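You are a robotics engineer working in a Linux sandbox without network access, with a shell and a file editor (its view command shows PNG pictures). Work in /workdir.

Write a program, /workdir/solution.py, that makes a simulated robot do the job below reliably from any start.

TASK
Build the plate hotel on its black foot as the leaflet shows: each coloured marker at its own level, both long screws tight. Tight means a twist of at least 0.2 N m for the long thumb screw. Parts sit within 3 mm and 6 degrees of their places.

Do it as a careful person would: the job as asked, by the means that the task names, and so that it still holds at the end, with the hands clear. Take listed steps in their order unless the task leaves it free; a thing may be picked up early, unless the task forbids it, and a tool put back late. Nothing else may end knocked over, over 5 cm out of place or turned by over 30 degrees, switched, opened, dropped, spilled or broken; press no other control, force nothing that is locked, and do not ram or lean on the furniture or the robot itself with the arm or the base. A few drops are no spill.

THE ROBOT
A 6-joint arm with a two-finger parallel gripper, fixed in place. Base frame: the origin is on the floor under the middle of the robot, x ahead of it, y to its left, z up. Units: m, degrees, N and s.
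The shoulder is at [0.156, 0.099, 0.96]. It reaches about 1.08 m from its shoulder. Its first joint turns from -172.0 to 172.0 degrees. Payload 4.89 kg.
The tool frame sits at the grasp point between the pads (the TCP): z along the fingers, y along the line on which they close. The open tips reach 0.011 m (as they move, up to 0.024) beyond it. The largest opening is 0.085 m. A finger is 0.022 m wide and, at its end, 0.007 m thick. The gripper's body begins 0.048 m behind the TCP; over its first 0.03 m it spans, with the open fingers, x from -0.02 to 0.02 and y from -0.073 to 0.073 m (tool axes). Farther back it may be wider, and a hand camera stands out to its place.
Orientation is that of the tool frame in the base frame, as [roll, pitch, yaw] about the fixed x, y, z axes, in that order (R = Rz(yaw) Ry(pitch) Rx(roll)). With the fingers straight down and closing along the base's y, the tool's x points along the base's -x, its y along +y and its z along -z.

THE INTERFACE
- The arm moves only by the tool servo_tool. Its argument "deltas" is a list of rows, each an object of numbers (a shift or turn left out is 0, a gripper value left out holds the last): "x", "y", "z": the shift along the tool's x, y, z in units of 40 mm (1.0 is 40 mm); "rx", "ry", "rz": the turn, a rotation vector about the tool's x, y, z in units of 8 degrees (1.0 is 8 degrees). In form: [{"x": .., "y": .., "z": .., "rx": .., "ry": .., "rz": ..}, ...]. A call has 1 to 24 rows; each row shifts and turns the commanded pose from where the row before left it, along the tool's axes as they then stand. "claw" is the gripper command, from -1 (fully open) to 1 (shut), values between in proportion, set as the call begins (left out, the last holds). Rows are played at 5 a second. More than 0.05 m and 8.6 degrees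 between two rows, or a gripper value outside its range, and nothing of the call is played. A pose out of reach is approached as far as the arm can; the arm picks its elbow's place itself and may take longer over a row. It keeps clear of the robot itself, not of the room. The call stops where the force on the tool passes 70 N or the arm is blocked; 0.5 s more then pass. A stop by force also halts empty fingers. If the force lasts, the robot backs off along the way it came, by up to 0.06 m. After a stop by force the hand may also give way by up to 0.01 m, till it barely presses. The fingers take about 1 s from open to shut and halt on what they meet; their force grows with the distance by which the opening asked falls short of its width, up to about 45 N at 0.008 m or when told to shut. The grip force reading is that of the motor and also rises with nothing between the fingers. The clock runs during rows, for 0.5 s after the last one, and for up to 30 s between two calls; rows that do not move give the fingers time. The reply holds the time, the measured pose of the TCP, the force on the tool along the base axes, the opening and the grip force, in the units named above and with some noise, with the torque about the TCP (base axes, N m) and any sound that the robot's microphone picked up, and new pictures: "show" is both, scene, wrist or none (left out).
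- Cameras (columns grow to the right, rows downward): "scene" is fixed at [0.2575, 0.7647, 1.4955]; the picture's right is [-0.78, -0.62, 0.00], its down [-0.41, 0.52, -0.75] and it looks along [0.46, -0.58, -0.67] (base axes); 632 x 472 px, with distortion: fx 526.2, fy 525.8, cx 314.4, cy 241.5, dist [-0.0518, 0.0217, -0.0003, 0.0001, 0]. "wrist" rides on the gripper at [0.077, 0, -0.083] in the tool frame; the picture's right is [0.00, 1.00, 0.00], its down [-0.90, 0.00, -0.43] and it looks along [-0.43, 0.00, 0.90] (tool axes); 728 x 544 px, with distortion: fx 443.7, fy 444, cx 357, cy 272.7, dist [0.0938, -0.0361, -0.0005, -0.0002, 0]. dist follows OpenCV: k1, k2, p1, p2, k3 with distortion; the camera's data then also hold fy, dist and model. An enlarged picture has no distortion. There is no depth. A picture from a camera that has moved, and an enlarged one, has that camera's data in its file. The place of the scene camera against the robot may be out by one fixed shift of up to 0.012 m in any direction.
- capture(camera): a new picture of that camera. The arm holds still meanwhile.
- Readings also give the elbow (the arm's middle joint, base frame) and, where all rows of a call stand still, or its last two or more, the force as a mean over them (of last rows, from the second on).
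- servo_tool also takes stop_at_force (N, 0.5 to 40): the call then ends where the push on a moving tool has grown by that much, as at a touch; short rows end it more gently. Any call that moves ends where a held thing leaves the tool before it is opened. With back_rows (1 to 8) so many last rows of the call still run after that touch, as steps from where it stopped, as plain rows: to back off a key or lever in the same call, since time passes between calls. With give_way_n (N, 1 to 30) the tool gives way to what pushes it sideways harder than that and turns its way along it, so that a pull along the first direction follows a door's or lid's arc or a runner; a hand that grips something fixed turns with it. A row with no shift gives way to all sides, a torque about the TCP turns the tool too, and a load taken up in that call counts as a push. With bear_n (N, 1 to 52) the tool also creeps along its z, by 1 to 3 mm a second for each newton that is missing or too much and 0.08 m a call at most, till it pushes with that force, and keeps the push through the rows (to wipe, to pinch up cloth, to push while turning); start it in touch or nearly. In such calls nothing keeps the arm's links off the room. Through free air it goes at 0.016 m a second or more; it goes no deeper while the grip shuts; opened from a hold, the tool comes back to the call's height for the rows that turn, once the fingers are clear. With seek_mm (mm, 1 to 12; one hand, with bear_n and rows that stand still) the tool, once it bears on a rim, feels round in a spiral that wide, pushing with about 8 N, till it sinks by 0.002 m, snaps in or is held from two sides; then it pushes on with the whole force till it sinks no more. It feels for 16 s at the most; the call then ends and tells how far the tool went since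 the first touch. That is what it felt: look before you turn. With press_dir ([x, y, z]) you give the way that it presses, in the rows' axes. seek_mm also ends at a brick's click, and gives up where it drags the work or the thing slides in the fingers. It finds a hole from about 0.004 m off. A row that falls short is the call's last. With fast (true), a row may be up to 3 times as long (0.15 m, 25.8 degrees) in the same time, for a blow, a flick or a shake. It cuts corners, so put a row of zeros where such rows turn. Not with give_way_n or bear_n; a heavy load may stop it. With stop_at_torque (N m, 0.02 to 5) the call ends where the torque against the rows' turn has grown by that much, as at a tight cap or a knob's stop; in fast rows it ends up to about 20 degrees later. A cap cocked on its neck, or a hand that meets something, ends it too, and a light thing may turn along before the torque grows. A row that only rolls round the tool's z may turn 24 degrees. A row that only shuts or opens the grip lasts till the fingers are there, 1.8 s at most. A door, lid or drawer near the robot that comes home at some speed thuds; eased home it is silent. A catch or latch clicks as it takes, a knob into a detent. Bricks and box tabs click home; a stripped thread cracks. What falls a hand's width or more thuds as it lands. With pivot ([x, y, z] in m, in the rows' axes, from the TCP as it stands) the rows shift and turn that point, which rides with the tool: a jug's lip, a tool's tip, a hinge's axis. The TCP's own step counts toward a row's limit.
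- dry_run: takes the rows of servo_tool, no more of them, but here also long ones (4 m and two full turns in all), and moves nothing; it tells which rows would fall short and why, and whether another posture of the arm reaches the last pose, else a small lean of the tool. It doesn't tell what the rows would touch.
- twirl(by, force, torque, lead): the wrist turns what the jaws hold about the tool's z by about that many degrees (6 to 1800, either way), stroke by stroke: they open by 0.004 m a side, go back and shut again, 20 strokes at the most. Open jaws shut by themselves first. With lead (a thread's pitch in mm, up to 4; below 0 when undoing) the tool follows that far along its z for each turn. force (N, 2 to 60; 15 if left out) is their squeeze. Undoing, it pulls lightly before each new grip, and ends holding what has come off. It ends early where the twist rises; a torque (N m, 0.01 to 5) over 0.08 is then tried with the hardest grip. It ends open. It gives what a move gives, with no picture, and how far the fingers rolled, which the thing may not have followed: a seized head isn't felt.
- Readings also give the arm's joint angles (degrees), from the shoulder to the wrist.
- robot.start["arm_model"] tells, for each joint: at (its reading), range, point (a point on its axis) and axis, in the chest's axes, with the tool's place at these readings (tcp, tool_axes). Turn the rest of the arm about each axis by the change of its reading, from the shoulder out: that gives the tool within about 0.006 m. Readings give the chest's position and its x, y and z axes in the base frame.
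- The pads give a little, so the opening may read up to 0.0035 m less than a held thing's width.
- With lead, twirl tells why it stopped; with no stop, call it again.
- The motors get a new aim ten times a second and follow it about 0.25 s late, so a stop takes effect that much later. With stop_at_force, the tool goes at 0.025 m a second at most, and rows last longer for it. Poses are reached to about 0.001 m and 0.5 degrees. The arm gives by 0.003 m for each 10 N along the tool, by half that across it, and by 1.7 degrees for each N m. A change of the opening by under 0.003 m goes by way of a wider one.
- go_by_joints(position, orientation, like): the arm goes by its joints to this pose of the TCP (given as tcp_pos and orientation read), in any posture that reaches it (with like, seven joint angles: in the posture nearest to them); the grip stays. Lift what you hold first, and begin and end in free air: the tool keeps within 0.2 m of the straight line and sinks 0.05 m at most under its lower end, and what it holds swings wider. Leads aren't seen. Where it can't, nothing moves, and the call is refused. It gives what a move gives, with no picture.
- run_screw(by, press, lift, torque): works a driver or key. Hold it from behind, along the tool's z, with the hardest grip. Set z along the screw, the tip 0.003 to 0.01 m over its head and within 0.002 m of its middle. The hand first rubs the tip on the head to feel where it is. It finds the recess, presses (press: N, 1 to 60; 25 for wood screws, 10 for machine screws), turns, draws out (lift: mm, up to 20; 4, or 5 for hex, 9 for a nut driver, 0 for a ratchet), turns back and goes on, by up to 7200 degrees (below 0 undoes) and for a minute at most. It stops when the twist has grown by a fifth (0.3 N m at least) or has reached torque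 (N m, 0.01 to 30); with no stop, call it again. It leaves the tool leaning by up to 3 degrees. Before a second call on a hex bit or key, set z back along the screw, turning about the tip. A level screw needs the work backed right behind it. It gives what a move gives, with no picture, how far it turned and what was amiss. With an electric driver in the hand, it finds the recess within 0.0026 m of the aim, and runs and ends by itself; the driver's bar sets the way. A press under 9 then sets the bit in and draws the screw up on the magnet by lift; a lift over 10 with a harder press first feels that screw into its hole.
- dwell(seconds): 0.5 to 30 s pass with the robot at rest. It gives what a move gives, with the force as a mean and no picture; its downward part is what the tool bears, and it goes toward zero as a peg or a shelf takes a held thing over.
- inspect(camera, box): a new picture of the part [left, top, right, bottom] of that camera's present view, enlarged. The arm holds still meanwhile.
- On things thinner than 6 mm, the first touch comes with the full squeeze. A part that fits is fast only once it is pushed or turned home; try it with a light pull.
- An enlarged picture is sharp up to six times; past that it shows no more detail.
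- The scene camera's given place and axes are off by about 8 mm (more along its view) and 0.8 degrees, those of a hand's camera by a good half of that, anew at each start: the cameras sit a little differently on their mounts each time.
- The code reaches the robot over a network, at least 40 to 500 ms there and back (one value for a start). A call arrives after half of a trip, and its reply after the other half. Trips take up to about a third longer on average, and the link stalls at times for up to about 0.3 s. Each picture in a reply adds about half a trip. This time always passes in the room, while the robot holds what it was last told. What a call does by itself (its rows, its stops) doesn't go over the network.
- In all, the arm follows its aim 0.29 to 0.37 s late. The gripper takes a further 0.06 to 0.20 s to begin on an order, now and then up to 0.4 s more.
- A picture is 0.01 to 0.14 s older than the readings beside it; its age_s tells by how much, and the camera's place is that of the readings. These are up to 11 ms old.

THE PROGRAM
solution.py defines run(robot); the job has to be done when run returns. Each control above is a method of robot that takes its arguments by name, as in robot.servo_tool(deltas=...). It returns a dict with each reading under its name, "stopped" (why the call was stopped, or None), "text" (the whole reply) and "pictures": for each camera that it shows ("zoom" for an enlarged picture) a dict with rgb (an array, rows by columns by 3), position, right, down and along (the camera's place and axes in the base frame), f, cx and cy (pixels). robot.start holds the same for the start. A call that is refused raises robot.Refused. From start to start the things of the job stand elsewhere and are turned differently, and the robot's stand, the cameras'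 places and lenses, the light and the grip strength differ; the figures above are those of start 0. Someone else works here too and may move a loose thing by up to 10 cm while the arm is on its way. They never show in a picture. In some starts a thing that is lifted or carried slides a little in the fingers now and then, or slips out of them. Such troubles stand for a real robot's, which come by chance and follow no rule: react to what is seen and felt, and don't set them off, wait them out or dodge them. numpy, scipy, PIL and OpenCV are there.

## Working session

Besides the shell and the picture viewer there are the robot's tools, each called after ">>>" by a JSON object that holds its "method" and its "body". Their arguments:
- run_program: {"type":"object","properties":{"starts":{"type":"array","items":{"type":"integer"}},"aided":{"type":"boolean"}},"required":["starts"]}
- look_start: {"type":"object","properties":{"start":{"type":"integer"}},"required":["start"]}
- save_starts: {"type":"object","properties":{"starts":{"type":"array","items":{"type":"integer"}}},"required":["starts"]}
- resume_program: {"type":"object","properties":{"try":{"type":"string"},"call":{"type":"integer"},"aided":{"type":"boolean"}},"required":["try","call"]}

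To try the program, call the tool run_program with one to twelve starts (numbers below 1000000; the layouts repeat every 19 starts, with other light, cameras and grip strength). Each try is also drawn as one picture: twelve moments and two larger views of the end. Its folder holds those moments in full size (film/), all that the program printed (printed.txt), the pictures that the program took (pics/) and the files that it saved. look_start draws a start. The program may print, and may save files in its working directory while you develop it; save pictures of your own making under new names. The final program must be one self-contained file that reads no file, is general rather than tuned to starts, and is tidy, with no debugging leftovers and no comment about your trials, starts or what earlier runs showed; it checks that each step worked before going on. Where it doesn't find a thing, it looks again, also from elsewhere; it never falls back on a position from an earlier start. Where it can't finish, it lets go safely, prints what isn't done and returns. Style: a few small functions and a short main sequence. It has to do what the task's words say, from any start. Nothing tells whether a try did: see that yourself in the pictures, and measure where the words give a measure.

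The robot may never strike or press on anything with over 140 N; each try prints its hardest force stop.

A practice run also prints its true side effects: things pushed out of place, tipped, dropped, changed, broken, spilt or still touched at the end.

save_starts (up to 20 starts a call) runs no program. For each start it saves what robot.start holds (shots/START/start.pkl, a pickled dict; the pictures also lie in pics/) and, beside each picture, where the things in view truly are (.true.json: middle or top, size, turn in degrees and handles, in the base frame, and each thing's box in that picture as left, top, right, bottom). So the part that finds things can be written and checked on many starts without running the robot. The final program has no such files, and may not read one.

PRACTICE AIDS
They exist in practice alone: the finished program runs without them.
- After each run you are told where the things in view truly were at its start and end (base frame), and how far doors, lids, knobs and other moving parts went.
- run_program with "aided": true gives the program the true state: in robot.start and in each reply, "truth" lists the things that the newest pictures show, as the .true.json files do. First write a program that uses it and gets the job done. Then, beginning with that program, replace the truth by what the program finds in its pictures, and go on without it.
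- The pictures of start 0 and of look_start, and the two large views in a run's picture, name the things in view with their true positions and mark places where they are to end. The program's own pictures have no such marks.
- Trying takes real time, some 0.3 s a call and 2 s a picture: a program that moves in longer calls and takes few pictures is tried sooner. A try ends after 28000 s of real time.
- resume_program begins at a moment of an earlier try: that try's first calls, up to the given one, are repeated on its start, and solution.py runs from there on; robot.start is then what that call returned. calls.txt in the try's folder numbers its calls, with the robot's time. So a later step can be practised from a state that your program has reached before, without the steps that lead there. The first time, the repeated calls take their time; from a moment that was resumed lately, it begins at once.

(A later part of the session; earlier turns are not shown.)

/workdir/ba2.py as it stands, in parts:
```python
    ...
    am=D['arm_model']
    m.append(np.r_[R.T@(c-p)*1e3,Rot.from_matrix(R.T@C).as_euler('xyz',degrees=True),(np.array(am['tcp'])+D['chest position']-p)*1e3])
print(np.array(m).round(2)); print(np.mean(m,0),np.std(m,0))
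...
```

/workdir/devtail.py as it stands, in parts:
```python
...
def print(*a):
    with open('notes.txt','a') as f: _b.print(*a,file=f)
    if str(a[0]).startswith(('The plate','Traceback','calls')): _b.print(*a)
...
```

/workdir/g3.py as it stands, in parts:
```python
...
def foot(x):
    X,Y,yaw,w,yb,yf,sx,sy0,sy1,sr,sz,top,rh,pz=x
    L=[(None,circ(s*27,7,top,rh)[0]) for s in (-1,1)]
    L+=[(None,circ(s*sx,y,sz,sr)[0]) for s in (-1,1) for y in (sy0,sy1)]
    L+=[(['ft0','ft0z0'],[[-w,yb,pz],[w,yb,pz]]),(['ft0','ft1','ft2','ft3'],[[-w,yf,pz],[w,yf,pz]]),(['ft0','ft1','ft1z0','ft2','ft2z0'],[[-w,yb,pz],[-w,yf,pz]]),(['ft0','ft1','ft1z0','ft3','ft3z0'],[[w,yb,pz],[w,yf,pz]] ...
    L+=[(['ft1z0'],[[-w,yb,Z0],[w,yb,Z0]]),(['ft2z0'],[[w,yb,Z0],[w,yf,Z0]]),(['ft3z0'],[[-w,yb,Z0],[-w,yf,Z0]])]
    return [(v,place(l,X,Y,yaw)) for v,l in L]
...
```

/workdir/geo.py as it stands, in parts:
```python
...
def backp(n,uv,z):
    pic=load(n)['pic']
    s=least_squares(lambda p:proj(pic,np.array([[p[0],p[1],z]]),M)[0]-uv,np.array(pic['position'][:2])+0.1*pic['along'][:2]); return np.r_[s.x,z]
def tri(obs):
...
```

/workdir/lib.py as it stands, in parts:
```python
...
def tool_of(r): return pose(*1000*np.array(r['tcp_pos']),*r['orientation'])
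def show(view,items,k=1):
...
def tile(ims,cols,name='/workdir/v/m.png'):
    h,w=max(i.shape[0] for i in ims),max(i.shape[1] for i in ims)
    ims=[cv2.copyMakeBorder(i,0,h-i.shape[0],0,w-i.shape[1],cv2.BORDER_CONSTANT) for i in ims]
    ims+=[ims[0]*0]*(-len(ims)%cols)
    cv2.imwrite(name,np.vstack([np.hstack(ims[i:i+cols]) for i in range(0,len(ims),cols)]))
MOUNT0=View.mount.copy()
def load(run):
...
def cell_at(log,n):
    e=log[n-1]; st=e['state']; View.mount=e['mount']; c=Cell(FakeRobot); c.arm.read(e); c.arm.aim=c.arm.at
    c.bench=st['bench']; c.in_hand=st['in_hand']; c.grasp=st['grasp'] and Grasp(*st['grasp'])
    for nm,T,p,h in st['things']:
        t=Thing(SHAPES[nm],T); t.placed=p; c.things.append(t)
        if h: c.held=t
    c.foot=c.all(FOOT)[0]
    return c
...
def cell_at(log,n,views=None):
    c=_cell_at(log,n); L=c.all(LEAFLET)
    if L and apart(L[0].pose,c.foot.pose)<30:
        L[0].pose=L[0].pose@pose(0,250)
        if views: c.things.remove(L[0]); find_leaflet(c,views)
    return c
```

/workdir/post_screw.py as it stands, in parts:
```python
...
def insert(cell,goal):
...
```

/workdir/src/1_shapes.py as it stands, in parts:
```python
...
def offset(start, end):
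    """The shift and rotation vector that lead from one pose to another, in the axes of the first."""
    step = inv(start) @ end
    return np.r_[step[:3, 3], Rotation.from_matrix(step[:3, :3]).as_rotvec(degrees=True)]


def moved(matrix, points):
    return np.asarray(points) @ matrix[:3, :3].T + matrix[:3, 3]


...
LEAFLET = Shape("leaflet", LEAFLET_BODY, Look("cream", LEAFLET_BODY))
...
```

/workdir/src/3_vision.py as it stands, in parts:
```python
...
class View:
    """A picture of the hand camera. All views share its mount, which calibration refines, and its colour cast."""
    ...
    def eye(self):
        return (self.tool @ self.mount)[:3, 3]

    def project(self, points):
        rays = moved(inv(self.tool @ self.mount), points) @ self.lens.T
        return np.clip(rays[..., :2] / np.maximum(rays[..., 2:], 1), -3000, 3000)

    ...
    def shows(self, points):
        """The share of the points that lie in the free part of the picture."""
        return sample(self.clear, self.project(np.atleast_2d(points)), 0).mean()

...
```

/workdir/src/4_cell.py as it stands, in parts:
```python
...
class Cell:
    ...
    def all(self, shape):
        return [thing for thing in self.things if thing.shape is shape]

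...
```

>>> {"method": "run_program", "body": {"starts": [247,250,263,249,251,252,254,255,260,265,248,258]}}

```text
start 247: the program ran to its end; ended at 1105 s after 395 calls; force stops 0; side effects: none; picture: runs/029_start247/film.png
truly, at the start (base frame, m): red level marker middle [0.573, -0.008, 0.752], turned -19.0 degrees; hotel shelf middle [0.677, 0.209, 0.749], turned -94.0 degrees; spacer block middle [0.932, 0.165, 0.761], turned 45.0 degrees; yellow level marker middle [0.701, 0.062, 0.752], turned -20.0 degrees; hotel shelf middle [0.673, -0.107, 0.749], turned -89.0 degrees; spacer block middle [0.927, -0.105, 0.761], turned -47.0 degrees; green level marker middle [0.808, -0.057, 0.752], turned 114.0 degrees; hotel shelf middle [0.69, 0.34, 0.749], turned -92.0 degrees; spacer block middle [0.89, 0.304, 0.761], turned -152.0 degrees; blue level marker middle [0.859, 0.063, 0.757], turned -141.0 degrees; hotel shelf middle [0.687, -0.257, 0.749], turned -96.0 degrees; spacer block middle [0.981, -0.224, 0.761], turned -7.0 degrees; purple level marker middle [0.61, 0.058, 0.752], turned 147.0 degrees; hotel shelf middle [0.725, 0.498, 0.749], turned -73.0 degrees; head block middle [0.933, -0.314, 0.747], turned -1.0 degrees; long thumb screw middle [0.93, 0.493, 0.846], turned -107.0 degrees
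truly, at the end (base frame, m): red level marker middle [0.732, 0.086, 0.772], turned 89.0 degrees; hotel shelf middle [0.824, 0.05, 0.801], turned -90.0 degrees; spacer block middle [0.781, 0.05, 0.827], turned -90.0 degrees; yellow level marker middle [0.733, 0.085, 0.808], turned -16.0 degrees; hotel shelf middle [0.824, 0.05, 0.765], turned -90.0 degrees; spacer block middle [0.781, 0.05, 0.791], turned -90.0 degrees; green level marker middle [0.733, 0.086, 0.844], turned 69.0 degrees; hotel shelf middle [0.824, 0.049, 0.837], turned -90.0 degrees; spacer block middle [0.781, 0.05, 0.863], turned -90.0 degrees; blue level marker middle [0.733, 0.085, 0.88], turned -117.0 degrees; hotel shelf middle [0.825, 0.05, 0.873], turned -90.0 degrees; spacer block middle [0.781, 0.05, 0.899], turned -90.0 degrees; purple level marker middle [0.733, 0.086, 0.916], turned 170.0 degrees; hotel shelf middle [0.824, 0.05, 0.909], turned -90.0 degrees; head block middle [0.77, 0.05, 0.921], turned -90.0 degrees; long thumb screw middle [0.777, 0.023, 0.849], turned -157.0 degrees
The plate hotel is built.
calls 395 sim 1104.9 real 1993 cpu 78

start 250: the program ran to its end; ended at 1214 s after 401 calls; force stops 0; side effects: none; picture: runs/029_start250/film.png
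truly, at the start (base frame, m): red level marker middle [0.591, -0.092, 0.752], turned -136.0 degrees; hotel shelf middle [0.672, 0.109, 0.749], turned -91.0 degrees; spacer block middle [0.926, 0.088, 0.761], turned -56.0 degrees; yellow level marker middle [0.826, 0.08, 0.752], turned -177.0 degrees; hotel shelf middle [0.686, -0.208, 0.749], turned -88.0 degrees; spacer block middle [0.849, -0.246, 0.761], turned -94.0 degrees; green level marker middle [0.69, -0.125, 0.752], turned -138.0 degrees; hotel shelf middle [0.673, 0.277, 0.749], turned -95.0 degrees; spacer block middle [0.886, 0.277, 0.761], turned -96.0 degrees; blue level marker middle [0.585, -0.026, 0.752], turned 70.0 degrees; hotel shelf middle [0.695, -0.342, 0.749], turned -90.0 degrees; spacer block middle [0.934, -0.458, 0.761], turned -133.0 degrees; purple level marker middle [0.699, -0.102, 0.752], turned -128.0 degrees; hotel shelf middle [0.719, 0.408, 0.749], turned -92.0 degrees; head block middle [0.706, -0.471, 0.747], turned 77.0 degrees; long thumb screw middle [0.926, 0.433, 0.846], turned -98.0 degrees
truly, at the end (base frame, m): red level marker middle [0.734, -0.014, 0.772], turned -140.0 degrees; hotel shelf middle [0.825, -0.05, 0.801], turned -90.0 degrees; spacer block middle [0.781, -0.05, 0.791], turned -90.0 degrees; yellow level marker middle [0.733, -0.014, 0.808], turned 122.0 degrees; hotel shelf middle [0.825, -0.051, 0.765], turned -90.0 degrees; spacer block middle [0.781, -0.05, 0.827], turned -90.0 degrees; green level marker middle [0.733, -0.014, 0.844], turned 134.0 degrees; hotel shelf middle [0.825, -0.05, 0.873], turned -90.0 degrees; spacer block middle [0.781, -0.051, 0.863], turned -90.0 degrees; blue level marker middle [0.734, -0.015, 0.88], turned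 54.0 degrees; hotel shelf middle [0.824, -0.05, 0.837], turned -90.0 degrees; spacer block middle [0.782, -0.05, 0.899], turned -90.0 degrees; purple level marker middle [0.734, -0.014, 0.916], turned -116.0 degrees; hotel shelf middle [0.825, -0.049, 0.909], turned -90.0 degrees; head block middle [0.771, -0.05, 0.921], turned -90.0 degrees; long thumb screw middle [0.777, -0.077, 0.849], turned -159.0 degrees
The plate hotel is built.
calls 401 sim 1213.6 real 2068 cpu 111

start 263: the program ran to its end; ended at 1289 s after 444 calls; force stops 0; side effects: none; picture: runs/029_start263/film.png
truly, at the start (base frame, m): red level marker middle [0.43, -0.074, 0.752], turned -67.0 degrees; hotel shelf middle [0.546, 0.165, 0.749], turned -95.0 degrees; spacer block middle [0.782, 0.168, 0.761], turned 40.0 degrees; yellow level marker middle [0.441, 0.052, 0.752], turned -32.0 degrees; hotel shelf middle [0.545, -0.16, 0.749], turned -90.0 degrees; spacer block middle [0.76, -0.147, 0.761], turned -106.0 degrees; green level marker middle [0.417, -0.235, 0.752], turned 35.0 degrees; hotel shelf middle [0.551, 0.3, 0.749], turned -90.0 degrees; spacer block middle [0.836, 0.317, 0.761], turned -69.0 degrees; blue level marker middle [0.553, 0.055, 0.752], turned 53.0 degrees; hotel shelf middle [0.576, -0.319, 0.749], turned -97.0 degrees; spacer block middle [0.666, -0.45, 0.761], turned -90.0 degrees; purple level marker middle [0.431, 0.015, 0.752], turned -50.0 degrees; hotel shelf middle [0.557, 0.46, 0.749], turned -91.0 degrees; head block middle [0.473, -0.469, 0.747], turned -117.0 degrees; long thumb screw middle [0.711, 0.379, 0.846], turned -98.0 degrees
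truly, at the end (base frame, m): red level marker middle [0.582, 0.035, 0.772], turned -15.0 degrees; hotel shelf middle [0.674, 0.0, 0.801], turned -90.0 degrees; spacer block middle [0.631, 0.0, 0.827], turned -90.0 degrees; yellow level marker middle [0.583, 0.036, 0.808], turned -51.0 degrees; hotel shelf middle [0.674, 0.0, 0.765], turned -90.0 degrees; spacer block middle [0.631, 0.0, 0.791], turned -90.0 degrees; green level marker middle [0.582, 0.036, 0.844], turned 136.0 degrees; hotel shelf middle [0.674, 0.0, 0.837], turned -90.0 degrees; spacer block middle [0.631, 0.0, 0.863], turned -90.0 degrees; blue level marker middle [0.583, 0.037, 0.88], turned 62.0 degrees; hotel shelf middle [0.674, 0.0, 0.873], turned -90.0 degrees; spacer block middle [0.63, 0.0, 0.899], turned -90.0 degrees; purple level marker middle [0.582, 0.037, 0.916], turned -14.0 degrees; hotel shelf middle [0.674, 0.001, 0.909], turned -90.0 degrees; head block middle [0.619, 0.001, 0.921], turned -90.0 degrees; long thumb screw middle [0.627, -0.027, 0.849], turned -166.0 degrees
The plate hotel is built.
calls 444 sim 1288.6 real 2200 cpu 86

start 249: the program ran to its end; ended at 1156 s after 383 calls; force stops 0; side effects: none; picture: runs/029_start249/film.png
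truly, at the start (base frame, m): red level marker middle [0.653, -0.154, 0.748], turned 59.0 degrees; hotel shelf middle [0.626, 0.104, 0.749], turned -90.0 degrees; spacer block middle [0.881, 0.055, 0.761], turned 63.0 degrees; yellow level marker middle [0.543, -0.062, 0.752], turned -1.0 degrees; hotel shelf middle [0.663, -0.215, 0.749], turned -93.0 degrees; spacer block middle [0.851, -0.184, 0.761], turned 6.0 degrees; green level marker middle [0.55, -0.128, 0.752], turned -120.0 degrees; hotel shelf middle [0.636, 0.24, 0.749], turned -81.0 degrees; spacer block middle [0.964, 0.212, 0.761], turned -1.0 degrees; blue level marker middle [0.512, 0.015, 0.752], turned -19.0 degrees; hotel shelf middle [0.658, -0.338, 0.749], turned -91.0 degrees; spacer block middle [0.9, -0.399, 0.761], turned -146.0 degrees; purple level marker middle [0.606, -0.051, 0.758], turned -90.0 degrees; hotel shelf middle [0.645, 0.389, 0.749], turned -90.0 degrees; head block middle [0.721, -0.469, 0.747], turned -35.0 degrees; long thumb screw middle [0.832, 0.435, 0.846], turned -58.0 degrees
truly, at the end (base frame, m): red level marker middle [0.683, -0.015, 0.772], turned 86.0 degrees; hotel shelf middle [0.774, -0.051, 0.801], turned -91.0 degrees; spacer block middle [0.731, -0.05, 0.827], turned -90.0 degrees; yellow level marker middle [0.683, -0.014, 0.808], turned -1.0 degrees; hotel shelf middle [0.774, -0.05, 0.765], turned -90.0 degrees; spacer block middle [0.731, -0.05, 0.791], turned -90.0 degrees; green level marker middle [0.683, -0.013, 0.844], turned -76.0 degrees; hotel shelf middle [0.775, -0.049, 0.873], turned -90.0 degrees; spacer block middle [0.731, -0.05, 0.863], turned -90.0 degrees; blue level marker middle [0.683, -0.014, 0.88], turned -17.0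 degrees; hotel shelf middle [0.775, -0.05, 0.837], turned -90.0 degrees; spacer block middle [0.731, -0.05, 0.899], turned -90.0 degrees; purple level marker middle [0.683, -0.014, 0.916], turned -135.0 degrees; hotel shelf middle [0.775, -0.05, 0.909], turned -90.0 degrees; head block middle [0.72, -0.05, 0.921], turned -90.0 degrees; long thumb screw middle [0.727, -0.077, 0.849], turned -120.0 degrees
The plate hotel is built.
calls 383 sim 1155.7 real 2043 cpu 69

start 251: the program ran to its end; ended at 1139 s after 405 calls; force stops 0; side effects: none; picture: runs/029_start251/film.png
truly, at the start (base frame, m): red level marker middle [0.841, -0.226, 0.752], turned 30.0 degrees; hotel shelf middle [0.719, 0.069, 0.749], turned -87.0 degrees; spacer block middle [0.925, 0.088, 0.761], turned 176.0 degrees; yellow level marker middle [0.698, -0.05, 0.752], turned -7.0 degrees; hotel shelf middle [0.695, -0.26, 0.749], turned -90.0 degrees; spacer block middle [0.974, -0.068, 0.761], turned -84.0 degrees; green level marker middle [0.699, -0.097, 0.752], turned 81.0 degrees; hotel shelf middle [0.704, 0.208, 0.749], turned -94.0 degrees; spacer block middle [0.875, 0.193, 0.761], turned -92.0 degrees; blue level marker middle [0.567, -0.186, 0.752], turned -73.0 degrees; hotel shelf middle [0.781, -0.453, 0.749], turned -169.0 degrees; spacer block middle [0.985, -0.422, 0.761], turned -122.0 degrees; purple level marker middle [0.582, 0.01, 0.752], turned 96.0 degrees; hotel shelf middle [0.72, 0.354, 0.749], turned -93.0 degrees; head block middle [0.686, -0.646, 0.747], turned -17.0 degrees; long thumb screw middle [0.954, 0.354, 0.846], turned -110.0 degrees
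truly, at the end (base frame, m): red level marker middle [0.733, -0.064, 0.772], turned 73.0 degrees; hotel shelf middle [0.825, -0.1, 0.765], turned -90.0 degrees; spacer block middle [0.782, -0.1, 0.827], turned -90.0 degrees; yellow level marker middle [0.734, -0.064, 0.808], turned 20.0 degrees; hotel shelf middle [0.825, -0.1, 0.801], turned -90.0 degrees; spacer block middle [0.781, -0.1, 0.791], turned -90.0 degrees; hotel shelf middle [0.825, -0.1, 0.873], turned -90.0 degrees; spacer block middle [0.781, -0.1, 0.863], turned -90.0 degrees; hotel shelf middle [0.825, -0.1, 0.837], turned -90.0 degrees; spacer block middle [0.781, -0.1, 0.899], turned -90.0 degrees; purple level marker middle [0.733, -0.064, 0.916], turned 80.0 degrees; hotel shelf middle [0.824, -0.1, 0.909], turned -90.0 degrees; head block middle [0.77, -0.1, 0.921], turned -90.0 degrees; long thumb screw middle [0.777, -0.127, 0.849], turned 176.0 degrees; long thumb screw middle [0.777, -0.073, 0.849], turned 140.0 degrees
The plate hotel is built.
calls 405 sim 1138.9 real 2034 cpu 64

start 252: the program ran to its end; ended at 1213 s after 432 calls; force stops 0; side effects: none; picture: runs/029_start252/film.png
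truly, at the start (base frame, m): red level marker middle [0.69, -0.068, 0.752], turned -58.0 degrees; hotel shelf middle [0.705, 0.157, 0.749], turned -87.0 degrees; spacer block middle [0.898, 0.143, 0.761], turned -28.0 degrees; yellow level marker middle [0.562, 0.116, 0.752], turned -16.0 degrees; hotel shelf middle [0.695, -0.16, 0.749], turned -90.0 degrees; spacer block middle [0.872, -0.143, 0.761], turned 171.0 degrees; green level marker middle [0.728, -0.062, 0.752], turned -106.0 degrees; hotel shelf middle [0.703, 0.298, 0.749], turned -90.0 degrees; spacer block middle [0.912, 0.299, 0.761], turned 113.0 degrees; blue level marker middle [0.588, -0.079, 0.752], turned -89.0 degrees; hotel shelf middle [0.684, -0.303, 0.749], turned -80.0 degrees; spacer block middle [0.932, -0.324, 0.761], turned 174.0 degrees; purple level marker middle [0.589, -0.027, 0.752], turned -142.0 degrees; hotel shelf middle [0.689, 0.445, 0.749], turned -85.0 degrees; head block middle [0.695, -0.523, 0.747], turned -63.0 degrees; long thumb screw middle [0.908, 0.462, 0.846], turned -116.0 degrees
truly, at the end (base frame, m): red level marker middle [0.733, 0.036, 0.772], turned -34.0 degrees; hotel shelf middle [0.824, 0.0, 0.765], turned -90.0 degrees; spacer block middle [0.781, 0.0, 0.827], turned -90.0 degrees; yellow level marker middle [0.733, 0.036, 0.808], turned -41.0 degrees; hotel shelf middle [0.825, 0.0, 0.801], turned -90.0 degrees; spacer block middle [0.781, 0.0, 0.791], turned -90.0 degrees; green level marker middle [0.734, 0.035, 0.844], turned -43.0 degrees; hotel shelf middle [0.825, 0.0, 0.837], turned -90.0 degrees; spacer block middle [0.781, 0.0, 0.899], turned -90.0 degrees; blue level marker middle [0.733, 0.036, 0.88], turned -57.0 degrees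; hotel shelf middle [0.824, 0.001, 0.873], turned -90.0 degrees; spacer block middle [0.781, 0.0, 0.863], turned -90.0 degrees; purple level marker middle [0.732, 0.036, 0.916], turned -140.0 degrees; hotel shelf middle [0.824, 0.0, 0.909], turned -90.0 degrees; head block middle [0.769, 0.001, 0.921], turned -90.0 degrees; long thumb screw middle [0.777, -0.027, 0.849], turned -160.0 degrees
The plate hotel is built.
calls 432 sim 1213.2 real 2195 cpu 84

start 254: the program ran to its end; ended at 1083 s after 371 calls; force stops 0; side effects: none; picture: runs/029_start254/film.png
truly, at the start (base frame, m): red level marker middle [0.488, -0.061, 0.752], turned -162.0 degrees; hotel shelf middle [0.583, 0.117, 0.749], turned -88.0 degrees; spacer block middle [0.84, 0.003, 0.761], turned 59.0 degrees; yellow level marker middle [0.599, 0.024, 0.752], turned -44.0 degrees; hotel shelf middle [0.579, -0.213, 0.749], turned 95.0 degrees; spacer block middle [0.773, -0.243, 0.761], turned -105.0 degrees; green level marker middle [0.608, -0.085, 0.752], turned 18.0 degrees; hotel shelf middle [0.585, 0.252, 0.749], turned -91.0 degrees; spacer block middle [0.774, 0.139, 0.761], turned -166.0 degrees; blue level marker middle [0.638, -0.028, 0.757], turned -18.0 degrees; hotel shelf middle [0.588, -0.362, 0.749], turned -89.0 degrees; spacer block middle [0.796, -0.39, 0.761], turned -5.0 degrees; purple level marker middle [0.603, -0.016, 0.752], turned 69.0 degrees; hotel shelf middle [0.579, 0.395, 0.749], turned -97.0 degrees; head block middle [0.587, -0.579, 0.747], turned 21.0 degrees; long thumb screw middle [0.776, 0.285, 0.846], turned -86.0 degrees
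truly, at the end (base frame, m): red level marker middle [0.633, -0.013, 0.772], turned -138.0 degrees; hotel shelf middle [0.725, -0.051, 0.801], turned -90.0 degrees; spacer block middle [0.681, -0.05, 0.899], turned -90.0 degrees; yellow level marker middle [0.633, -0.015, 0.808], turned -58.0 degrees; hotel shelf middle [0.724, -0.049, 0.765], turned -90.0 degrees; spacer block middle [0.681, -0.05, 0.791], turned -90.0 degrees; green level marker middle [0.633, -0.015, 0.844], turned 21.0 degrees; hotel shelf middle [0.724, -0.05, 0.837], turned -90.0 degrees; spacer block middle [0.681, -0.05, 0.827], turned -90.0 degrees; blue level marker middle [0.632, -0.013, 0.88], turned 70.0 degrees; hotel shelf middle [0.724, -0.049, 0.873], turned -90.0 degrees; spacer block middle [0.681, -0.05, 0.863], turned -90.0 degrees; purple level marker middle [0.632, -0.015, 0.916], turned 6.0 degrees; hotel shelf middle [0.724, -0.05, 0.909], turned -90.0 degrees; head block middle [0.67, -0.05, 0.921], turned -90.0 degrees; long thumb screw middle [0.677, -0.077, 0.849], turned -136.0 degrees
The plate hotel is built.
calls 371 sim 1082.6 real 1935 cpu 111

start 255: the program ran to its end; ended at 1411 s after 528 calls; force stops 0; side effects: none; picture: runs/029_start255/film.png
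truly, at the start (base frame, m): red level marker middle [0.553, -0.069, 0.752], turned 47.0 degrees; hotel shelf middle [0.645, 0.06, 0.749], turned -90.0 degrees; spacer block middle [0.816, 0.072, 0.761], turned -66.0 degrees; yellow level marker middle [0.515, 0.092, 0.752], turned 114.0 degrees; hotel shelf middle [0.648, -0.255, 0.749], turned -91.0 degrees; spacer block middle [0.83, -0.293, 0.761], turned 93.0 degrees; green level marker middle [0.655, -0.175, 0.752], turned 164.0 degrees; hotel shelf middle [0.641, 0.199, 0.749], turned -89.0 degrees; spacer block middle [0.997, 0.166, 0.761], turned -6.0 degrees; blue level marker middle [0.51, -0.151, 0.752], turned 80.0 degrees; hotel shelf middle [0.637, -0.415, 0.749], turned -101.0 degrees; spacer block middle [0.832, -0.459, 0.761], turned -65.0 degrees; purple level marker middle [0.649, -0.106, 0.752], turned 121.0 degrees; hotel shelf middle [0.668, 0.357, 0.749], turned -98.0 degrees; head block middle [0.666, -0.587, 0.747], turned -128.0 degrees; long thumb screw middle [0.893, 0.378, 0.846], turned -106.0 degrees
truly, at the end (base frame, m): red level marker middle [0.682, -0.065, 0.772], turned 51.0 degrees; hotel shelf middle [0.774, -0.1, 0.801], turned -90.0 degrees; spacer block middle [0.731, -0.1, 0.791], turned -90.0 degrees; yellow level marker middle [0.683, -0.064, 0.808], turned 77.0 degrees; hotel shelf middle [0.774, -0.1, 0.765], turned -90.0 degrees; spacer block middle [0.731, -0.1, 0.827], turned -90.0 degrees; green level marker middle [0.683, -0.064, 0.844], turned 162.0 degrees; hotel shelf middle [0.775, -0.1, 0.837], turned -90.0 degrees; spacer block middle [0.731, -0.1, 0.863], turned -90.0 degrees; blue level marker middle [0.682, -0.065, 0.88], turned 122.0 degrees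; hotel shelf middle [0.774, -0.1, 0.873], turned -90.0 degrees; spacer block middle [0.731, -0.1, 0.899], turned -90.0 degrees; purple level marker middle [0.683, -0.064, 0.916], turned 72.0 degrees; hotel shelf middle [0.774, -0.1, 0.909], turned -90.0 degrees; head block middle [0.72, -0.1, 0.921], turned -90.0 degrees; long thumb screw middle [0.727, -0.127, 0.849], turned -157.0 degrees
The plate hotel is built.
calls 528 sim 1410.6 real 2234 cpu 101

start 260: the program ran to its end; ended at 1139 s after 423 calls; force stops 0; side effects: none; picture: runs/029_start260/film.png
truly, at the start (base frame, m): red level marker middle [0.646, -0.044, 0.752], turned 3.0 degrees; hotel shelf middle [0.745, 0.11, 0.749], turned -90.0 degrees; spacer block middle [0.907, 0.215, 0.761], turned -93.0 degrees; yellow level marker middle [0.668, 0.018, 0.752], turned -115.0 degrees; hotel shelf middle [0.745, -0.21, 0.749], turned -90.0 degrees; spacer block middle [0.78, -0.506, 0.761], turned -97.0 degrees; green level marker middle [0.754, -0.131, 0.752], turned 42.0 degrees; hotel shelf middle [0.748, 0.242, 0.749], turned -87.0 degrees; spacer block middle [1.003, 0.167, 0.761], turned -84.0 degrees; blue level marker middle [0.629, 0.031, 0.752], turned -48.0 degrees; hotel shelf middle [0.767, -0.36, 0.749], turned -81.0 degrees; spacer block middle [0.96, -0.248, 0.761], turned 178.0 degrees; purple level marker middle [0.608, -0.026, 0.752], turned 78.0 degrees; hotel shelf middle [0.762, 0.413, 0.749], turned -86.0 degrees; head block middle [0.675, -0.52, 0.747], turned 61.0 degrees; long thumb screw middle [0.94, 0.401, 0.846], turned -75.0 degrees
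truly, at the end (base frame, m): red level marker middle [0.782, -0.013, 0.772], turned 16.0 degrees; hotel shelf middle [0.874, -0.049, 0.765], turned -90.0 degrees; spacer block middle [0.831, -0.05, 0.827], turned -90.0 degrees; hotel shelf middle [0.875, -0.051, 0.801], turned -90.0 degrees; spacer block middle [0.83, -0.05, 0.863], turned -90.0 degrees; green level marker middle [0.783, -0.014, 0.844], turned 30.0 degrees; hotel shelf middle [0.874, -0.05, 0.837], turned -90.0 degrees; spacer block middle [0.831, -0.05, 0.899], turned -90.0 degrees; blue level marker middle [0.782, -0.014, 0.88], turned -56.0 degrees; hotel shelf middle [0.874, -0.05, 0.873], turned -90.0 degrees; spacer block middle [0.831, -0.05, 0.791], turned -90.0 degrees; purple level marker middle [0.783, -0.015, 0.916], turned 72.0 degrees; hotel shelf middle [0.874, -0.05, 0.909], turned -90.0 degrees; head block middle [0.82, -0.05, 0.921], turned -90.0 degrees; long thumb screw middle [0.827, -0.077, 0.849], turned -140.0 degrees; long thumb screw middle [0.827, -0.023, 0.849], turned -152.0 degrees
The plate hotel is built.
calls 423 sim 1138.5 real 1973 cpu 70

start 265: the program ran to its end; ended at 1065 s after 380 calls; force stops 0; side effects: none; picture: runs/029_start265/film.png
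truly, at the start (base frame, m): red level marker middle [0.577, -0.11, 0.752], turned -124.0 degrees; hotel shelf middle [0.68, 0.167, 0.749], turned -88.0 degrees; spacer block middle [0.922, 0.154, 0.761], turned 110.0 degrees; yellow level marker middle [0.577, 0.084, 0.752], turned -117.0 degrees; hotel shelf middle [0.748, -0.165, 0.749], turned -85.0 degrees; spacer block middle [0.944, -0.183, 0.761], turned -75.0 degrees; green level marker middle [0.686, -0.015, 0.752], turned -158.0 degrees; hotel shelf middle [0.697, 0.296, 0.749], turned -91.0 degrees; spacer block middle [0.888, 0.298, 0.761], turned -77.0 degrees; blue level marker middle [0.586, -0.036, 0.752], turned -75.0 degrees; hotel shelf middle [0.695, -0.292, 0.749], turned -90.0 degrees; spacer block middle [0.872, -0.371, 0.761], turned -1.0 degrees; purple level marker middle [0.573, 0.044, 0.752], turned 90.0 degrees; hotel shelf middle [0.823, 0.443, 0.749], turned -82.0 degrees; head block middle [0.763, -0.49, 0.747], turned 84.0 degrees; long thumb screw middle [0.986, 0.457, 0.846], turned -82.0 degrees
truly, at the end (base frame, m): red level marker middle [0.733, 0.035, 0.772], turned -70.0 degrees; hotel shelf middle [0.825, 0.0, 0.801], turned -90.0 degrees; spacer block middle [0.781, 0.0, 0.791], turned -90.0 degrees; yellow level marker middle [0.733, 0.037, 0.808], turned -141.0 degrees; hotel shelf middle [0.825, 0.0, 0.765], turned -90.0 degrees; spacer block middle [0.781, 0.0, 0.827], turned -90.0 degrees; green level marker middle [0.733, 0.036, 0.844], turned 145.0 degrees; hotel shelf middle [0.825, 0.0, 0.873], turned -90.0 degrees; spacer block middle [0.781, 0.0, 0.863], turned -90.0 degrees; blue level marker middle [0.733, 0.035, 0.88], turned -95.0 degrees; hotel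 shelf middle [0.825, 0.0, 0.837], turned -90.0 degrees; spacer block middle [0.781, -0.001, 0.899], turned -90.0 degrees; purple level marker middle [0.733, 0.035, 0.916], turned 76.0 degrees; hotel shelf middle [0.825, -0.001, 0.909], turned -90.0 degrees; head block middle [0.771, -0.001, 0.921], turned -90.0 degrees; long thumb screw middle [0.777, -0.027, 0.849], turned -120.0 degrees
The plate hotel is built.
calls 380 sim 1064.7 real 2097 cpu 73

start 248: the program ran to its end; ended at 1228 s after 407 calls; force stops 0; side effects: none; picture: runs/029_start248/film.png
truly, at the start (base frame, m): red level marker middle [0.756, -0.074, 0.752], turned -115.0 degrees; hotel shelf middle [0.745, 0.16, 0.749], turned -90.0 degrees; spacer block middle [0.921, 0.16, 0.761], turned 162.0 degrees; yellow level marker middle [0.756, 0.02, 0.752], turned 96.0 degrees; hotel shelf middle [0.751, -0.164, 0.749], turned -87.0 degrees; spacer block middle [0.957, -0.171, 0.761], turned 150.0 degrees; green level marker middle [0.625, -0.026, 0.752], turned 107.0 degrees; hotel shelf middle [0.776, 0.278, 0.749], turned -90.0 degrees; spacer block middle [0.99, 0.301, 0.761], turned -99.0 degrees; blue level marker middle [0.756, 0.035, 0.747], turned -96.0 degrees; hotel shelf middle [0.736, -0.294, 0.749], turned -88.0 degrees; spacer block middle [0.975, -0.305, 0.761], turned -116.0 degrees; purple level marker middle [0.648, 0.075, 0.752], turned -136.0 degrees; hotel shelf middle [0.73, 0.421, 0.749], turned -105.0 degrees; head block middle [0.848, -0.449, 0.747], turned -29.0 degrees; long thumb screw middle [0.92, 0.493, 0.846], turned -96.0 degrees
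truly, at the end (base frame, m): red level marker middle [0.783, 0.036, 0.772], turned -124.0 degrees; hotel shelf middle [0.874, 0.0, 0.765], turned -90.0 degrees; spacer block middle [0.831, 0.0, 0.791], turned -90.0 degrees; yellow level marker middle [0.783, 0.036, 0.808], turned 40.0 degrees; hotel shelf middle [0.874, 0.0, 0.801], turned -90.0 degrees; spacer block middle [0.831, 0.0, 0.827], turned -90.0 degrees; green level marker middle [0.783, 0.036, 0.844], turned 142.0 degrees; hotel shelf middle [0.875, 0.0, 0.837], turned -90.0 degrees; spacer block middle [0.831, 0.0, 0.863], turned -90.0 degrees; blue level marker middle [0.782, 0.036, 0.88], turned 105.0 degrees; hotel shelf middle [0.875, 0.0, 0.873], turned -89.0 degrees; spacer block middle [0.831, 0.0, 0.899], turned -90.0 degrees; purple level marker middle [0.783, 0.035, 0.916], turned -143.0 degrees; hotel shelf middle [0.875, 0.001, 0.909], turned -89.0 degrees; head block middle [0.82, 0.0, 0.921], turned -90.0 degrees; long thumb screw middle [0.827, -0.027, 0.849], turned -149.0 degrees
The plate hotel is built.
calls 407 sim 1227.8 real 2208 cpu 69

start 258: the program ran to its end; ended at 1027 s after 340 calls; force stops 0; side effects: none; picture: runs/029_start258/film.png
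truly, at the start (base frame, m): red level marker middle [0.498, -0.031, 0.752], turned -60.0 degrees; hotel shelf middle [0.582, 0.07, 0.749], turned -88.0 degrees; spacer block middle [0.772, 0.065, 0.761], turned -47.0 degrees; yellow level marker middle [0.605, -0.029, 0.752], turned -42.0 degrees; hotel shelf middle [0.589, -0.263, 0.749], turned -87.0 degrees; spacer block middle [0.778, -0.262, 0.761], turned 49.0 degrees; green level marker middle [0.605, -0.164, 0.752], turned -24.0 degrees; hotel shelf middle [0.575, 0.198, 0.749], turned -93.0 degrees; spacer block middle [0.837, 0.201, 0.761], turned -54.0 degrees; blue level marker middle [0.63, -0.067, 0.748], turned 83.0 degrees; hotel shelf middle [0.637, -0.428, 0.749], turned -71.0 degrees; spacer block middle [0.868, -0.452, 0.761], turned -85.0 degrees; purple level marker middle [0.503, -0.165, 0.752], turned -100.0 degrees; hotel shelf middle [0.614, 0.337, 0.749], turned -97.0 degrees; head block middle [0.705, -0.591, 0.747], turned -18.0 degrees; long thumb screw middle [0.796, 0.38, 0.846], turned -117.0 degrees
truly, at the end (base frame, m): red level marker middle [0.633, -0.063, 0.772], turned -70.0 degrees; hotel shelf middle [0.724, -0.1, 0.801], turned -90.0 degrees; spacer block middle [0.681, -0.1, 0.791], turned -90.0 degrees; yellow level marker middle [0.633, -0.063, 0.808], turned -38.0 degrees; hotel shelf middle [0.724, -0.1, 0.765], turned -90.0 degrees; spacer block middle [0.681, -0.1, 0.827], turned -90.0 degrees; green level marker middle [0.633, -0.065, 0.844], turned -23.0 degrees; hotel shelf middle [0.724, -0.101, 0.837], turned -90.0 degrees; spacer block middle [0.681, -0.1, 0.863], turned -90.0 degrees; blue level marker middle [0.633, -0.064, 0.88], turned -135.0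 degrees; hotel shelf middle [0.724, -0.1, 0.873], turned -90.0 degrees; spacer block middle [0.681, -0.1, 0.899], turned -90.0 degrees; purple level marker middle [0.632, -0.064, 0.916], turned -73.0 degrees; hotel shelf middle [0.724, -0.1, 0.909], turned -90.0 degrees; head block middle [0.67, -0.1, 0.921], turned -90.0 degrees; long thumb screw middle [0.677, -0.127, 0.849], turned 165.0 degrees
The plate hotel is built.
calls 340 sim 1026.6 real 1935 cpu 54
```

```bash
cd /workdir; ls runs/029_start251/film; for r in 251 260; do echo == $r; grep -E -A5 "carry (green|blue|yellow) marker" runs/029_start$r/notes.txt | grep -E "marker|Looking" | cut -c1-170 | sed 's/  */ /g'; done; grep -c "Looking again" runs/029_*/notes.txt; grep -h -E "Looking again|STOP" runs/029_*/notes.txt | cut -c1-150 | sort | uniq -c | sort -rn
```

```text
00_0s.png
01_35s.png
02_101s.png
03_134s.png
04_166s.png
05_242s.png
06_304s.png
07_425s.png
08_529s.png
09_656s.png
10_1046s.png
11_1139s.png
== 251
[103] t=235.6 carry yellow marker [698. -50.1 749.7 0. 0. 3.7] to [733.4 -64.6 805.7 0. 0. 29.9] cost 2.0 [-18.4 7.9 22.3]
 confirm yellow marker [-0. -0.5 -0. -0. -0. -1.9] 0.97
 put yellow marker [ 0.9 0.8 -0.3] 0
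 confirm yellow marker [ 0. 0.5 -0. 0. -0. -1.9] 0.94
[155] t=335.5 carry green marker [698.5 -97.5 749.7 0. 0. 23.8] to [734.1 -64.4 841.5 -0. 0. 29.9] cost 2.0 [-12.9 15.4 49.3]
 confirm green marker [-0.2 0.2 -0. -0. -0. -0.7] 1.0
 put green marker [ 0.5 1. -0.1] 0
 confirm green marker [ 0.3 0.7 -0. 0. -0. -0.2] 0.81
[202] t=426.0 carry blue marker [ 567.5 -185.9 749.7 0. 0. 105.4] to [733.9 -63.5 877.6 0. -0. 149.5] cost 2.0 [-13.9 -14.6 134.5]
 confirm blue marker [-0.6 0.4 -0. 0. -0. 0.3] 0.68
 put blue marker [-1.1 -0.4 -0.3] 0
 confirm blue marker [ 0.5 1. -0. 0. -0. -0.1] 0.81
== 260
[110] t=259.5 carry yellow marker [667.8 17.7 750.5 0. 0. -2.7] to [783.6 -14.1 806.6 0. -0. 30.3] cost 2.0 [-19.7 3.4 9.3]
 confirm yellow marker [-0.4 0.6 -0. 0. -0. 0.1] 0.97
 put yellow marker [ 0.8 0.7 -0. ] 0
 confirm yellow marker [ 0.3 0.6 -0. -0. -0. 0.4] 1.0
[159] t=341.3 carry green marker [ 753.9 -131. 750.5 0. 0. 42.2] to [782.8 -14.1 842.5 -0. -0. 29.6] cost 2.0 [-6.7 18.9 69.9]
 confirm green marker [-0.2 0.2 -0. 0. -0. -0.3] 0.94
 put green marker [ 0.4 -0.2 -0.5] 0
 confirm green marker [-1. -0.2 -0. 0. -0. 0.9] 0.84
[238] t=494.0 carry blue marker [ 628.8 30.7 750.5 0. 0. -141.1] to [ 782.4 -14.9 878.5 0. 0. -150. ] cost 2.0 [ -11.1 16.8 -124.1]
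 confirm blue marker [-0.1 -0. -0. -0. -0. -0.4] 0.92
 put blue marker [-0.2 -0.3 -0.3] 0
 confirm blue marker [ 0.4 -0. -0. -0. -0. -0.4] 0.92
runs/029_start247/notes.txt:0
runs/029_start248/notes.txt:1
runs/029_start249/notes.txt:1
runs/029_start250/notes.txt:0
runs/029_start251/notes.txt:1
runs/029_start252/notes.txt:2
runs/029_start254/notes.txt:0
runs/029_start255/notes.txt:4
runs/029_start258/notes.txt:0
runs/029_start260/notes.txt:3
runs/029_start263/notes.txt:2
runs/029_start265/notes.txt:1
      9 Looking again: the arm was stopped on its way.
      1 Looking again: the spacer could not be taken.
      1 Looking again: the shelf is not where it should be.
      1 Looking again: the shelf could not be taken.
      1 Looking again: the screw would not go in.
      1 Looking again: the red marker is not where it should be.
      1 Looking again: the green marker is not where it should be.
      1    [415] t=890.8 STOP: stopped in row 10: the held thing left the tool [0.6901, -0.5309, 0.9678]
      1    [385] t=909.0 STOP: stopped in row 5: the held thing left the tool [0.825, -0.0866, 1.0248]
      1    [342] t=734.6 STOP: stopped in row 12: the held thing left the tool [0.6369, -0.0409, 0.9808]
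      1    [307] t=695.6 STOP: stopped in row 11: the held thing left the tool [0.8411, -0.3463, 0.9662]
      1    [294] t=611.6 STOP: stopped in row 22: the held thing left the tool [0.7762, -0.1526, 0.9699]
      1    [289] t=617.2 STOP: stopped in row 12: the held thing left the tool [0.851, 0.2133, 0.9442]
      1    [25] t=83.5 STOP: stopped in row 6: the held thing left the tool [0.6895, -0.2109, 0.7887]
      1    [228] t=505.0 STOP: stopped in row 8: the held thing left the tool [0.9874, 0.157, 0.9783]
      1    [224] t=518.6 STOP: stopped in row 20: the held thing left the tool [0.6209, -0.025, 0.9455]
      1    [183] t=383.1 STOP: stopped in row 5: the held thing left the tool [0.7694, -0.5049, 0.7886]
      1    [161] t=351.7 STOP: stopped in row 13: the held thing left the tool [0.9353, 0.0922, 1.0371]
      1    [110] t=261.4 STOP: stopped in row 10: the held thing left the tool [0.7327, -0.0588, 0.8672]
```

View /workdir/runs/029_start251/film.png

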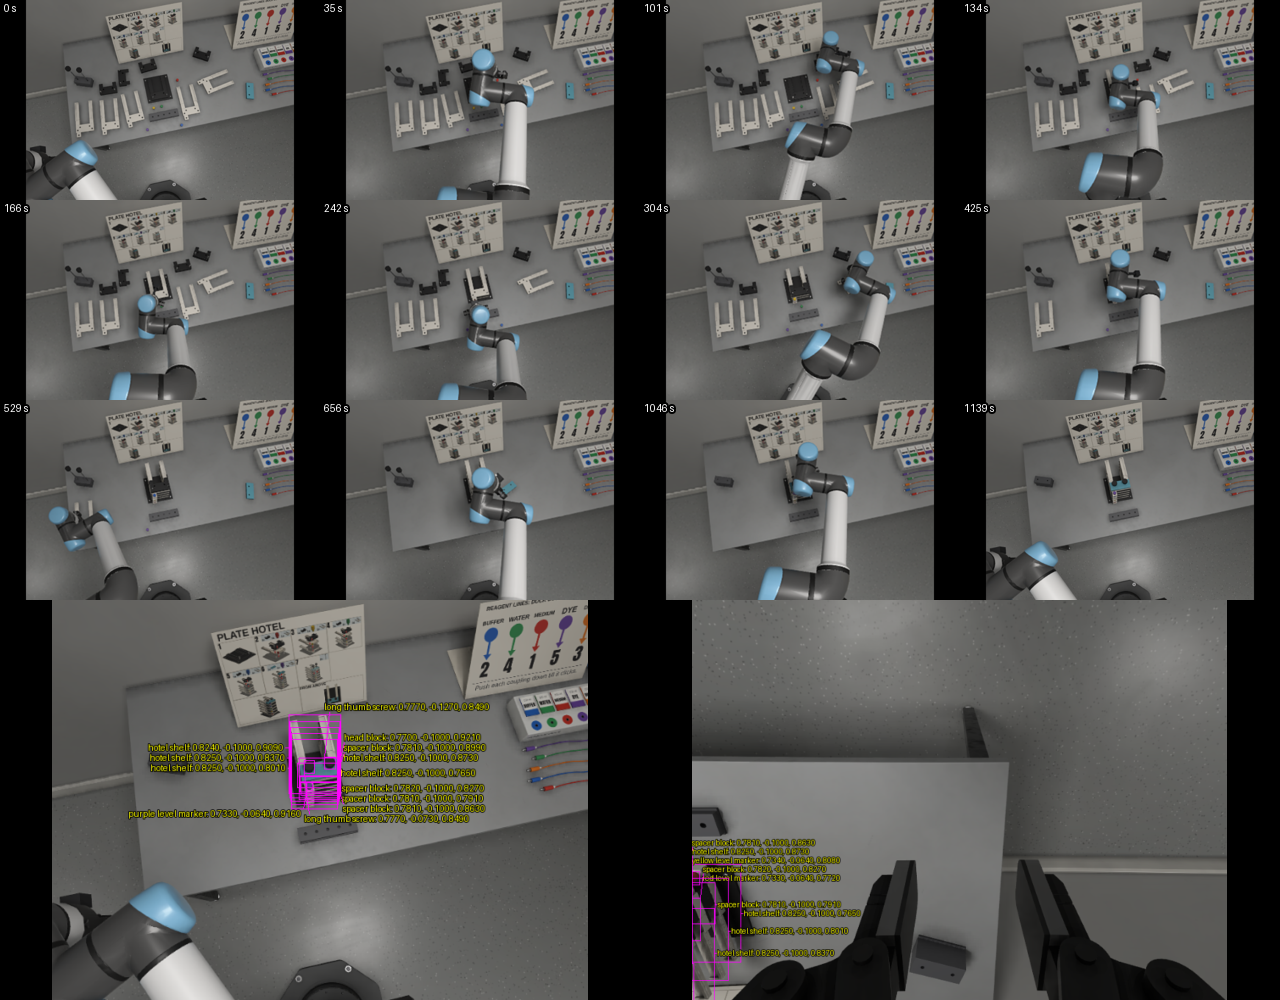

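```bash
cd /workdir; cat > /tmp/a.py <<'EOF'
import sys,warnings; sys.path.insert(0,'/workdir'); warnings.simplefilter('ignore')
from lib import *
ims=[]
for run in ('029_start251','029_start260'):
    log,es,mk=load(run); c=cell_at(log,len(log)); P=moved(c.foot.pose,(-36,-37,110)); C=[]
    for i in range(len(es)-22,len(es)):
        v=mk(i); d=v.eye-P
        if v.shows(P): C.append((d[2]/norm(d)+0.5*max(0,(inv(c.foot.pose)[:3,:3]@d)[1]/norm(d)),v))
    for _,v in sorted(C,key=lambda x:x[0])[:3]:
        im=cv2.copyMakeBorder(show(v,[],2),250,250,250,250,0); u=(v.project(P)*2).astype(int); im=im[u[1]:u[1]+500,u[0]:u[0]+500].copy(); cv2.putText(im,f'{run[-3:]} call {v.n}/{len(log)}',(5,20),0,.6,(0,255,255),2); ims.append(im)
tile(ims,3)
EOF
python3 /tmp/a.py; grep -B12 -A22 "would not go in" runs/029_*/notes.txt | cut -c1-200 | sed 's/  */ /g; s/runs.029_start//; s/notes.txt//'
```

```text
260/- head [ 0.6 0.3 -0. 0. -0. 0. ] 0.95
260/- inserted [-0. 0.5 0.4]
260/- confirm screw [ 0.3 0.5 0.3 -0. 0. 0. ] 0.71
260/- twirl 1060.0 7 [ 0.3 0.1 -3.4] None
260/- twirl 742.0 7 [ 0.7 0.4 -6.7] the twist at the wrist rose to the torque asked for
260/- twirl 0.0 2 [ 0.7 0.4 -7.1] the twist at the wrist rose to the torque asked for
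260/-[369] t=874.3 carry screw [939.5 399.1 925.5 0. 0. -90.1] to [ 826.5 -77.4 934.3 0. -0. -104.7] cost 6.0 [ -5.1 59.9 -95.9]
260/- confirm screw [ 1.1 0.3 0.1 -0.1 0.4 -0. ] 0.81
260/- gripped [-0.4 0.1 0.6 0. 0. 0.1] 26.1
260/- tip [-1.4 0.7 -0. 0.2 0.4 -0. ] 0.68
260/- head [ 0.7 0.7 -0. -0. 0. -0. ] 0.96
260/- inserted [ 0.1 2.5 13.7]
260/:Looking again: the screw would not go in.
260/- [385] t=909.0 STOP: stopped in row 5: the held thing left the tool [0.825, -0.0866, 1.0248]
260/- is_there screw [-0.2 1.9 -0.2 -0.2 -0. 0. ] 0.15
260/- is_there screw [ 3. 1.4 0. -0.1 0.3 0. ] 0.16
260/- is_there screw [-0.2 -0. -0.5 -0. 0. -0.1] 0.76
260/- lost []
260/- survey: missing []
260/- is_there purple marker [-0.7 -0.1 -0.5 0. 0. -0. ] 0.86
260/- twirl 1070.0 7 [-0.3 0.3 -2.1] None
260/- twirl 748.0 7 [ 0.9 -0. -3.8] the twist at the wrist rose to the torque asked for
260/- twirl 0.0 2 [ 0.7 -0. -3.7] the twist at the wrist rose to the torque asked for
260/-The plate hotel is built.
260/-calls 423 sim 1138.5 real 1973 cpu 70
```

View /workdir/v/m.png

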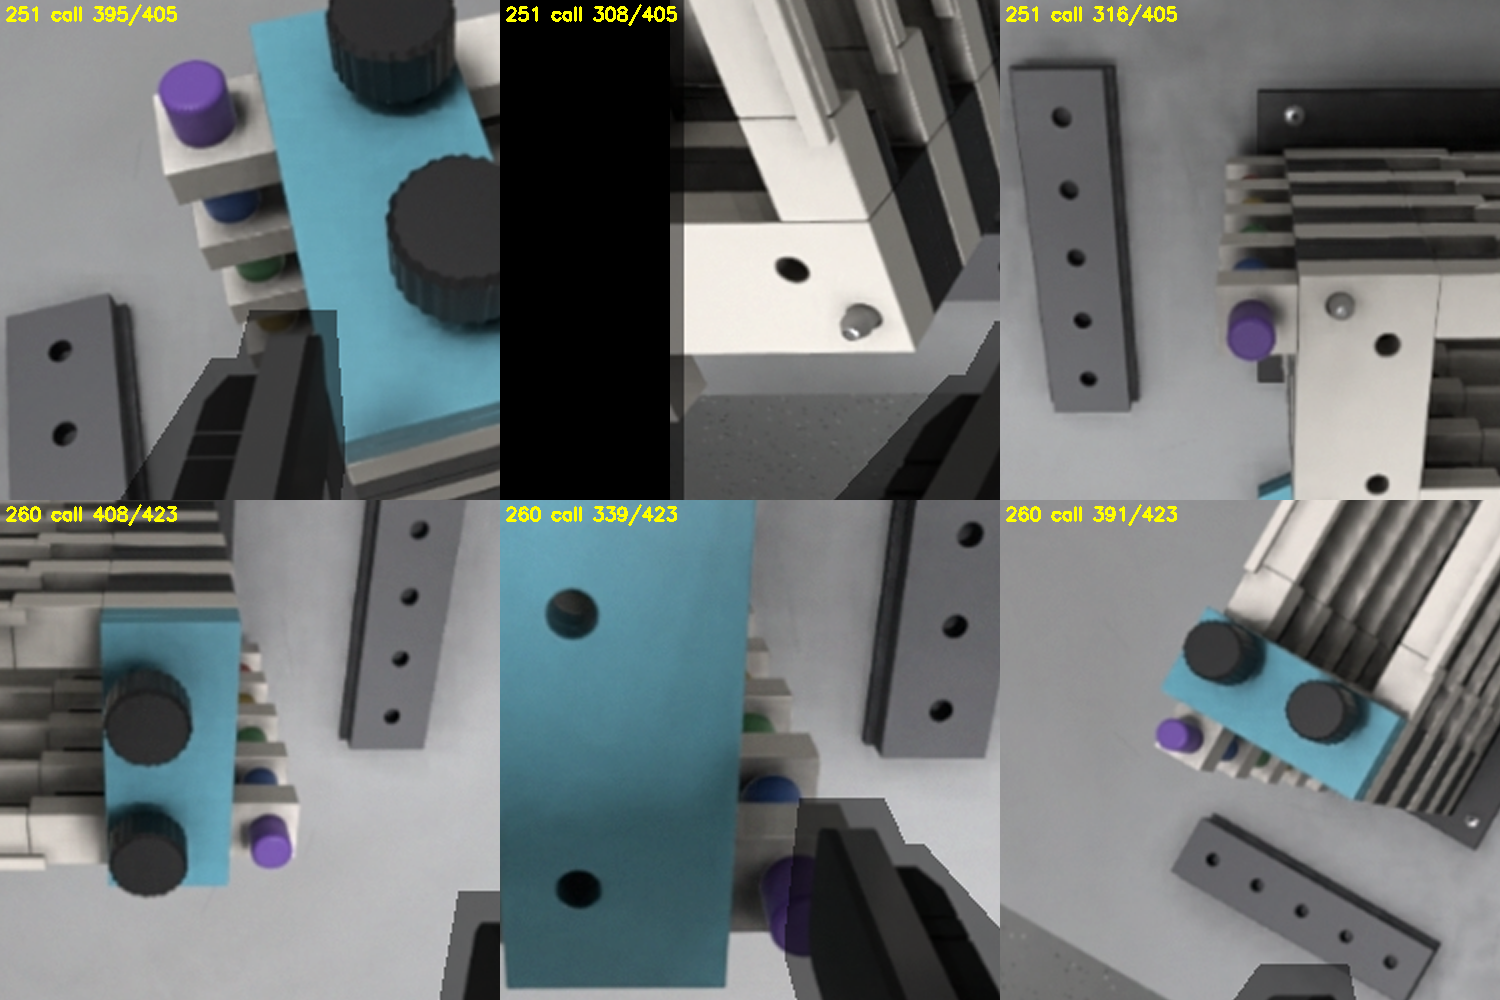

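```bash
cd /workdir; cat > /tmp/a.py <<'EOF'
import sys,warnings; sys.path.insert(0,'/workdir'); warnings.simplefilter('ignore')
from lib import *
ch=[];ms=[]
for f in sorted(glob.glob('/workdir/shots/*/start.pkl')):
    s=pickle.load(open(f,'rb')); p=s['pictures']['wrist']; T=np.eye(4); T[:3,:3]=np.c_[p['right'],p['down'],p['along']]; T[:3,3]=1000*np.array(p['position'])
    ms.append(offset(MOUNT0,inv(tool_of(s))@T)); ch.append(1000*np.array(s['chest position']))
print(len(ms),'mount',np.min(ms,0),np.max(ms,0),'chest',np.min(ch,0),np.max(ch,0))
ims=[];seen={}
for r in sorted(glob.glob('/workdir/runs/029_*')+glob.glob('/workdir/runs/023_*')): seen[int(r.split('start')[1])%19]=r.split('/')[-1]
for k in sorted(seen):
    log,es,mk=load(seen[k]); c=cell_at(log,len(log)); L=c.all(LEAFLET)[0].pose
    u,t=np.meshgrid(np.linspace(-211,211,380),np.linspace(1,0.28,180)); G=moved(L,np.stack([u,100*t,280*t],-1))
    idx=[i for i,(n,e) in enumerate(es)]; C=[]
    for i in idx:
        e=es[i][1]; cam=tool_of(e)@View.mount; q=moved(inv(cam),G[::20,::40].reshape(-1,3)); ok=(q[:,2]>50)&(abs(q[:,0]/q[:,2])<.75)&(q[:,1]/q[:,2]>-.57)&(q[:,1]/q[:,2]<.12); C.append((ok.mean(),-norm(q.mean(0)),i))
    v=mk(max(C)[2]); px=v.project(G).astype(np.float32); im=cv2.remap(np.clip(v.rgb[:,:,::-1]*110,0,255).astype(np.uint8),px[...,0],px[...,1],cv2.INTER_CUBIC)
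    cv2.putText(im,str(k),(340,20),0,.7,(0,0,255),2); ims.append(im)
print(len(ims)); tile(ims,4)
EOF
python3 /tmp/a.py
```

```text
27 mount [-0.9 -0.4 -0.9 -0.1 -0.1 -0.1] [ 0.9  1.2 -0.2  0.1  0.1  0.1] chest [ -0.2  -0.2 959.8] [  0.2   0.3 960.2]
19
```

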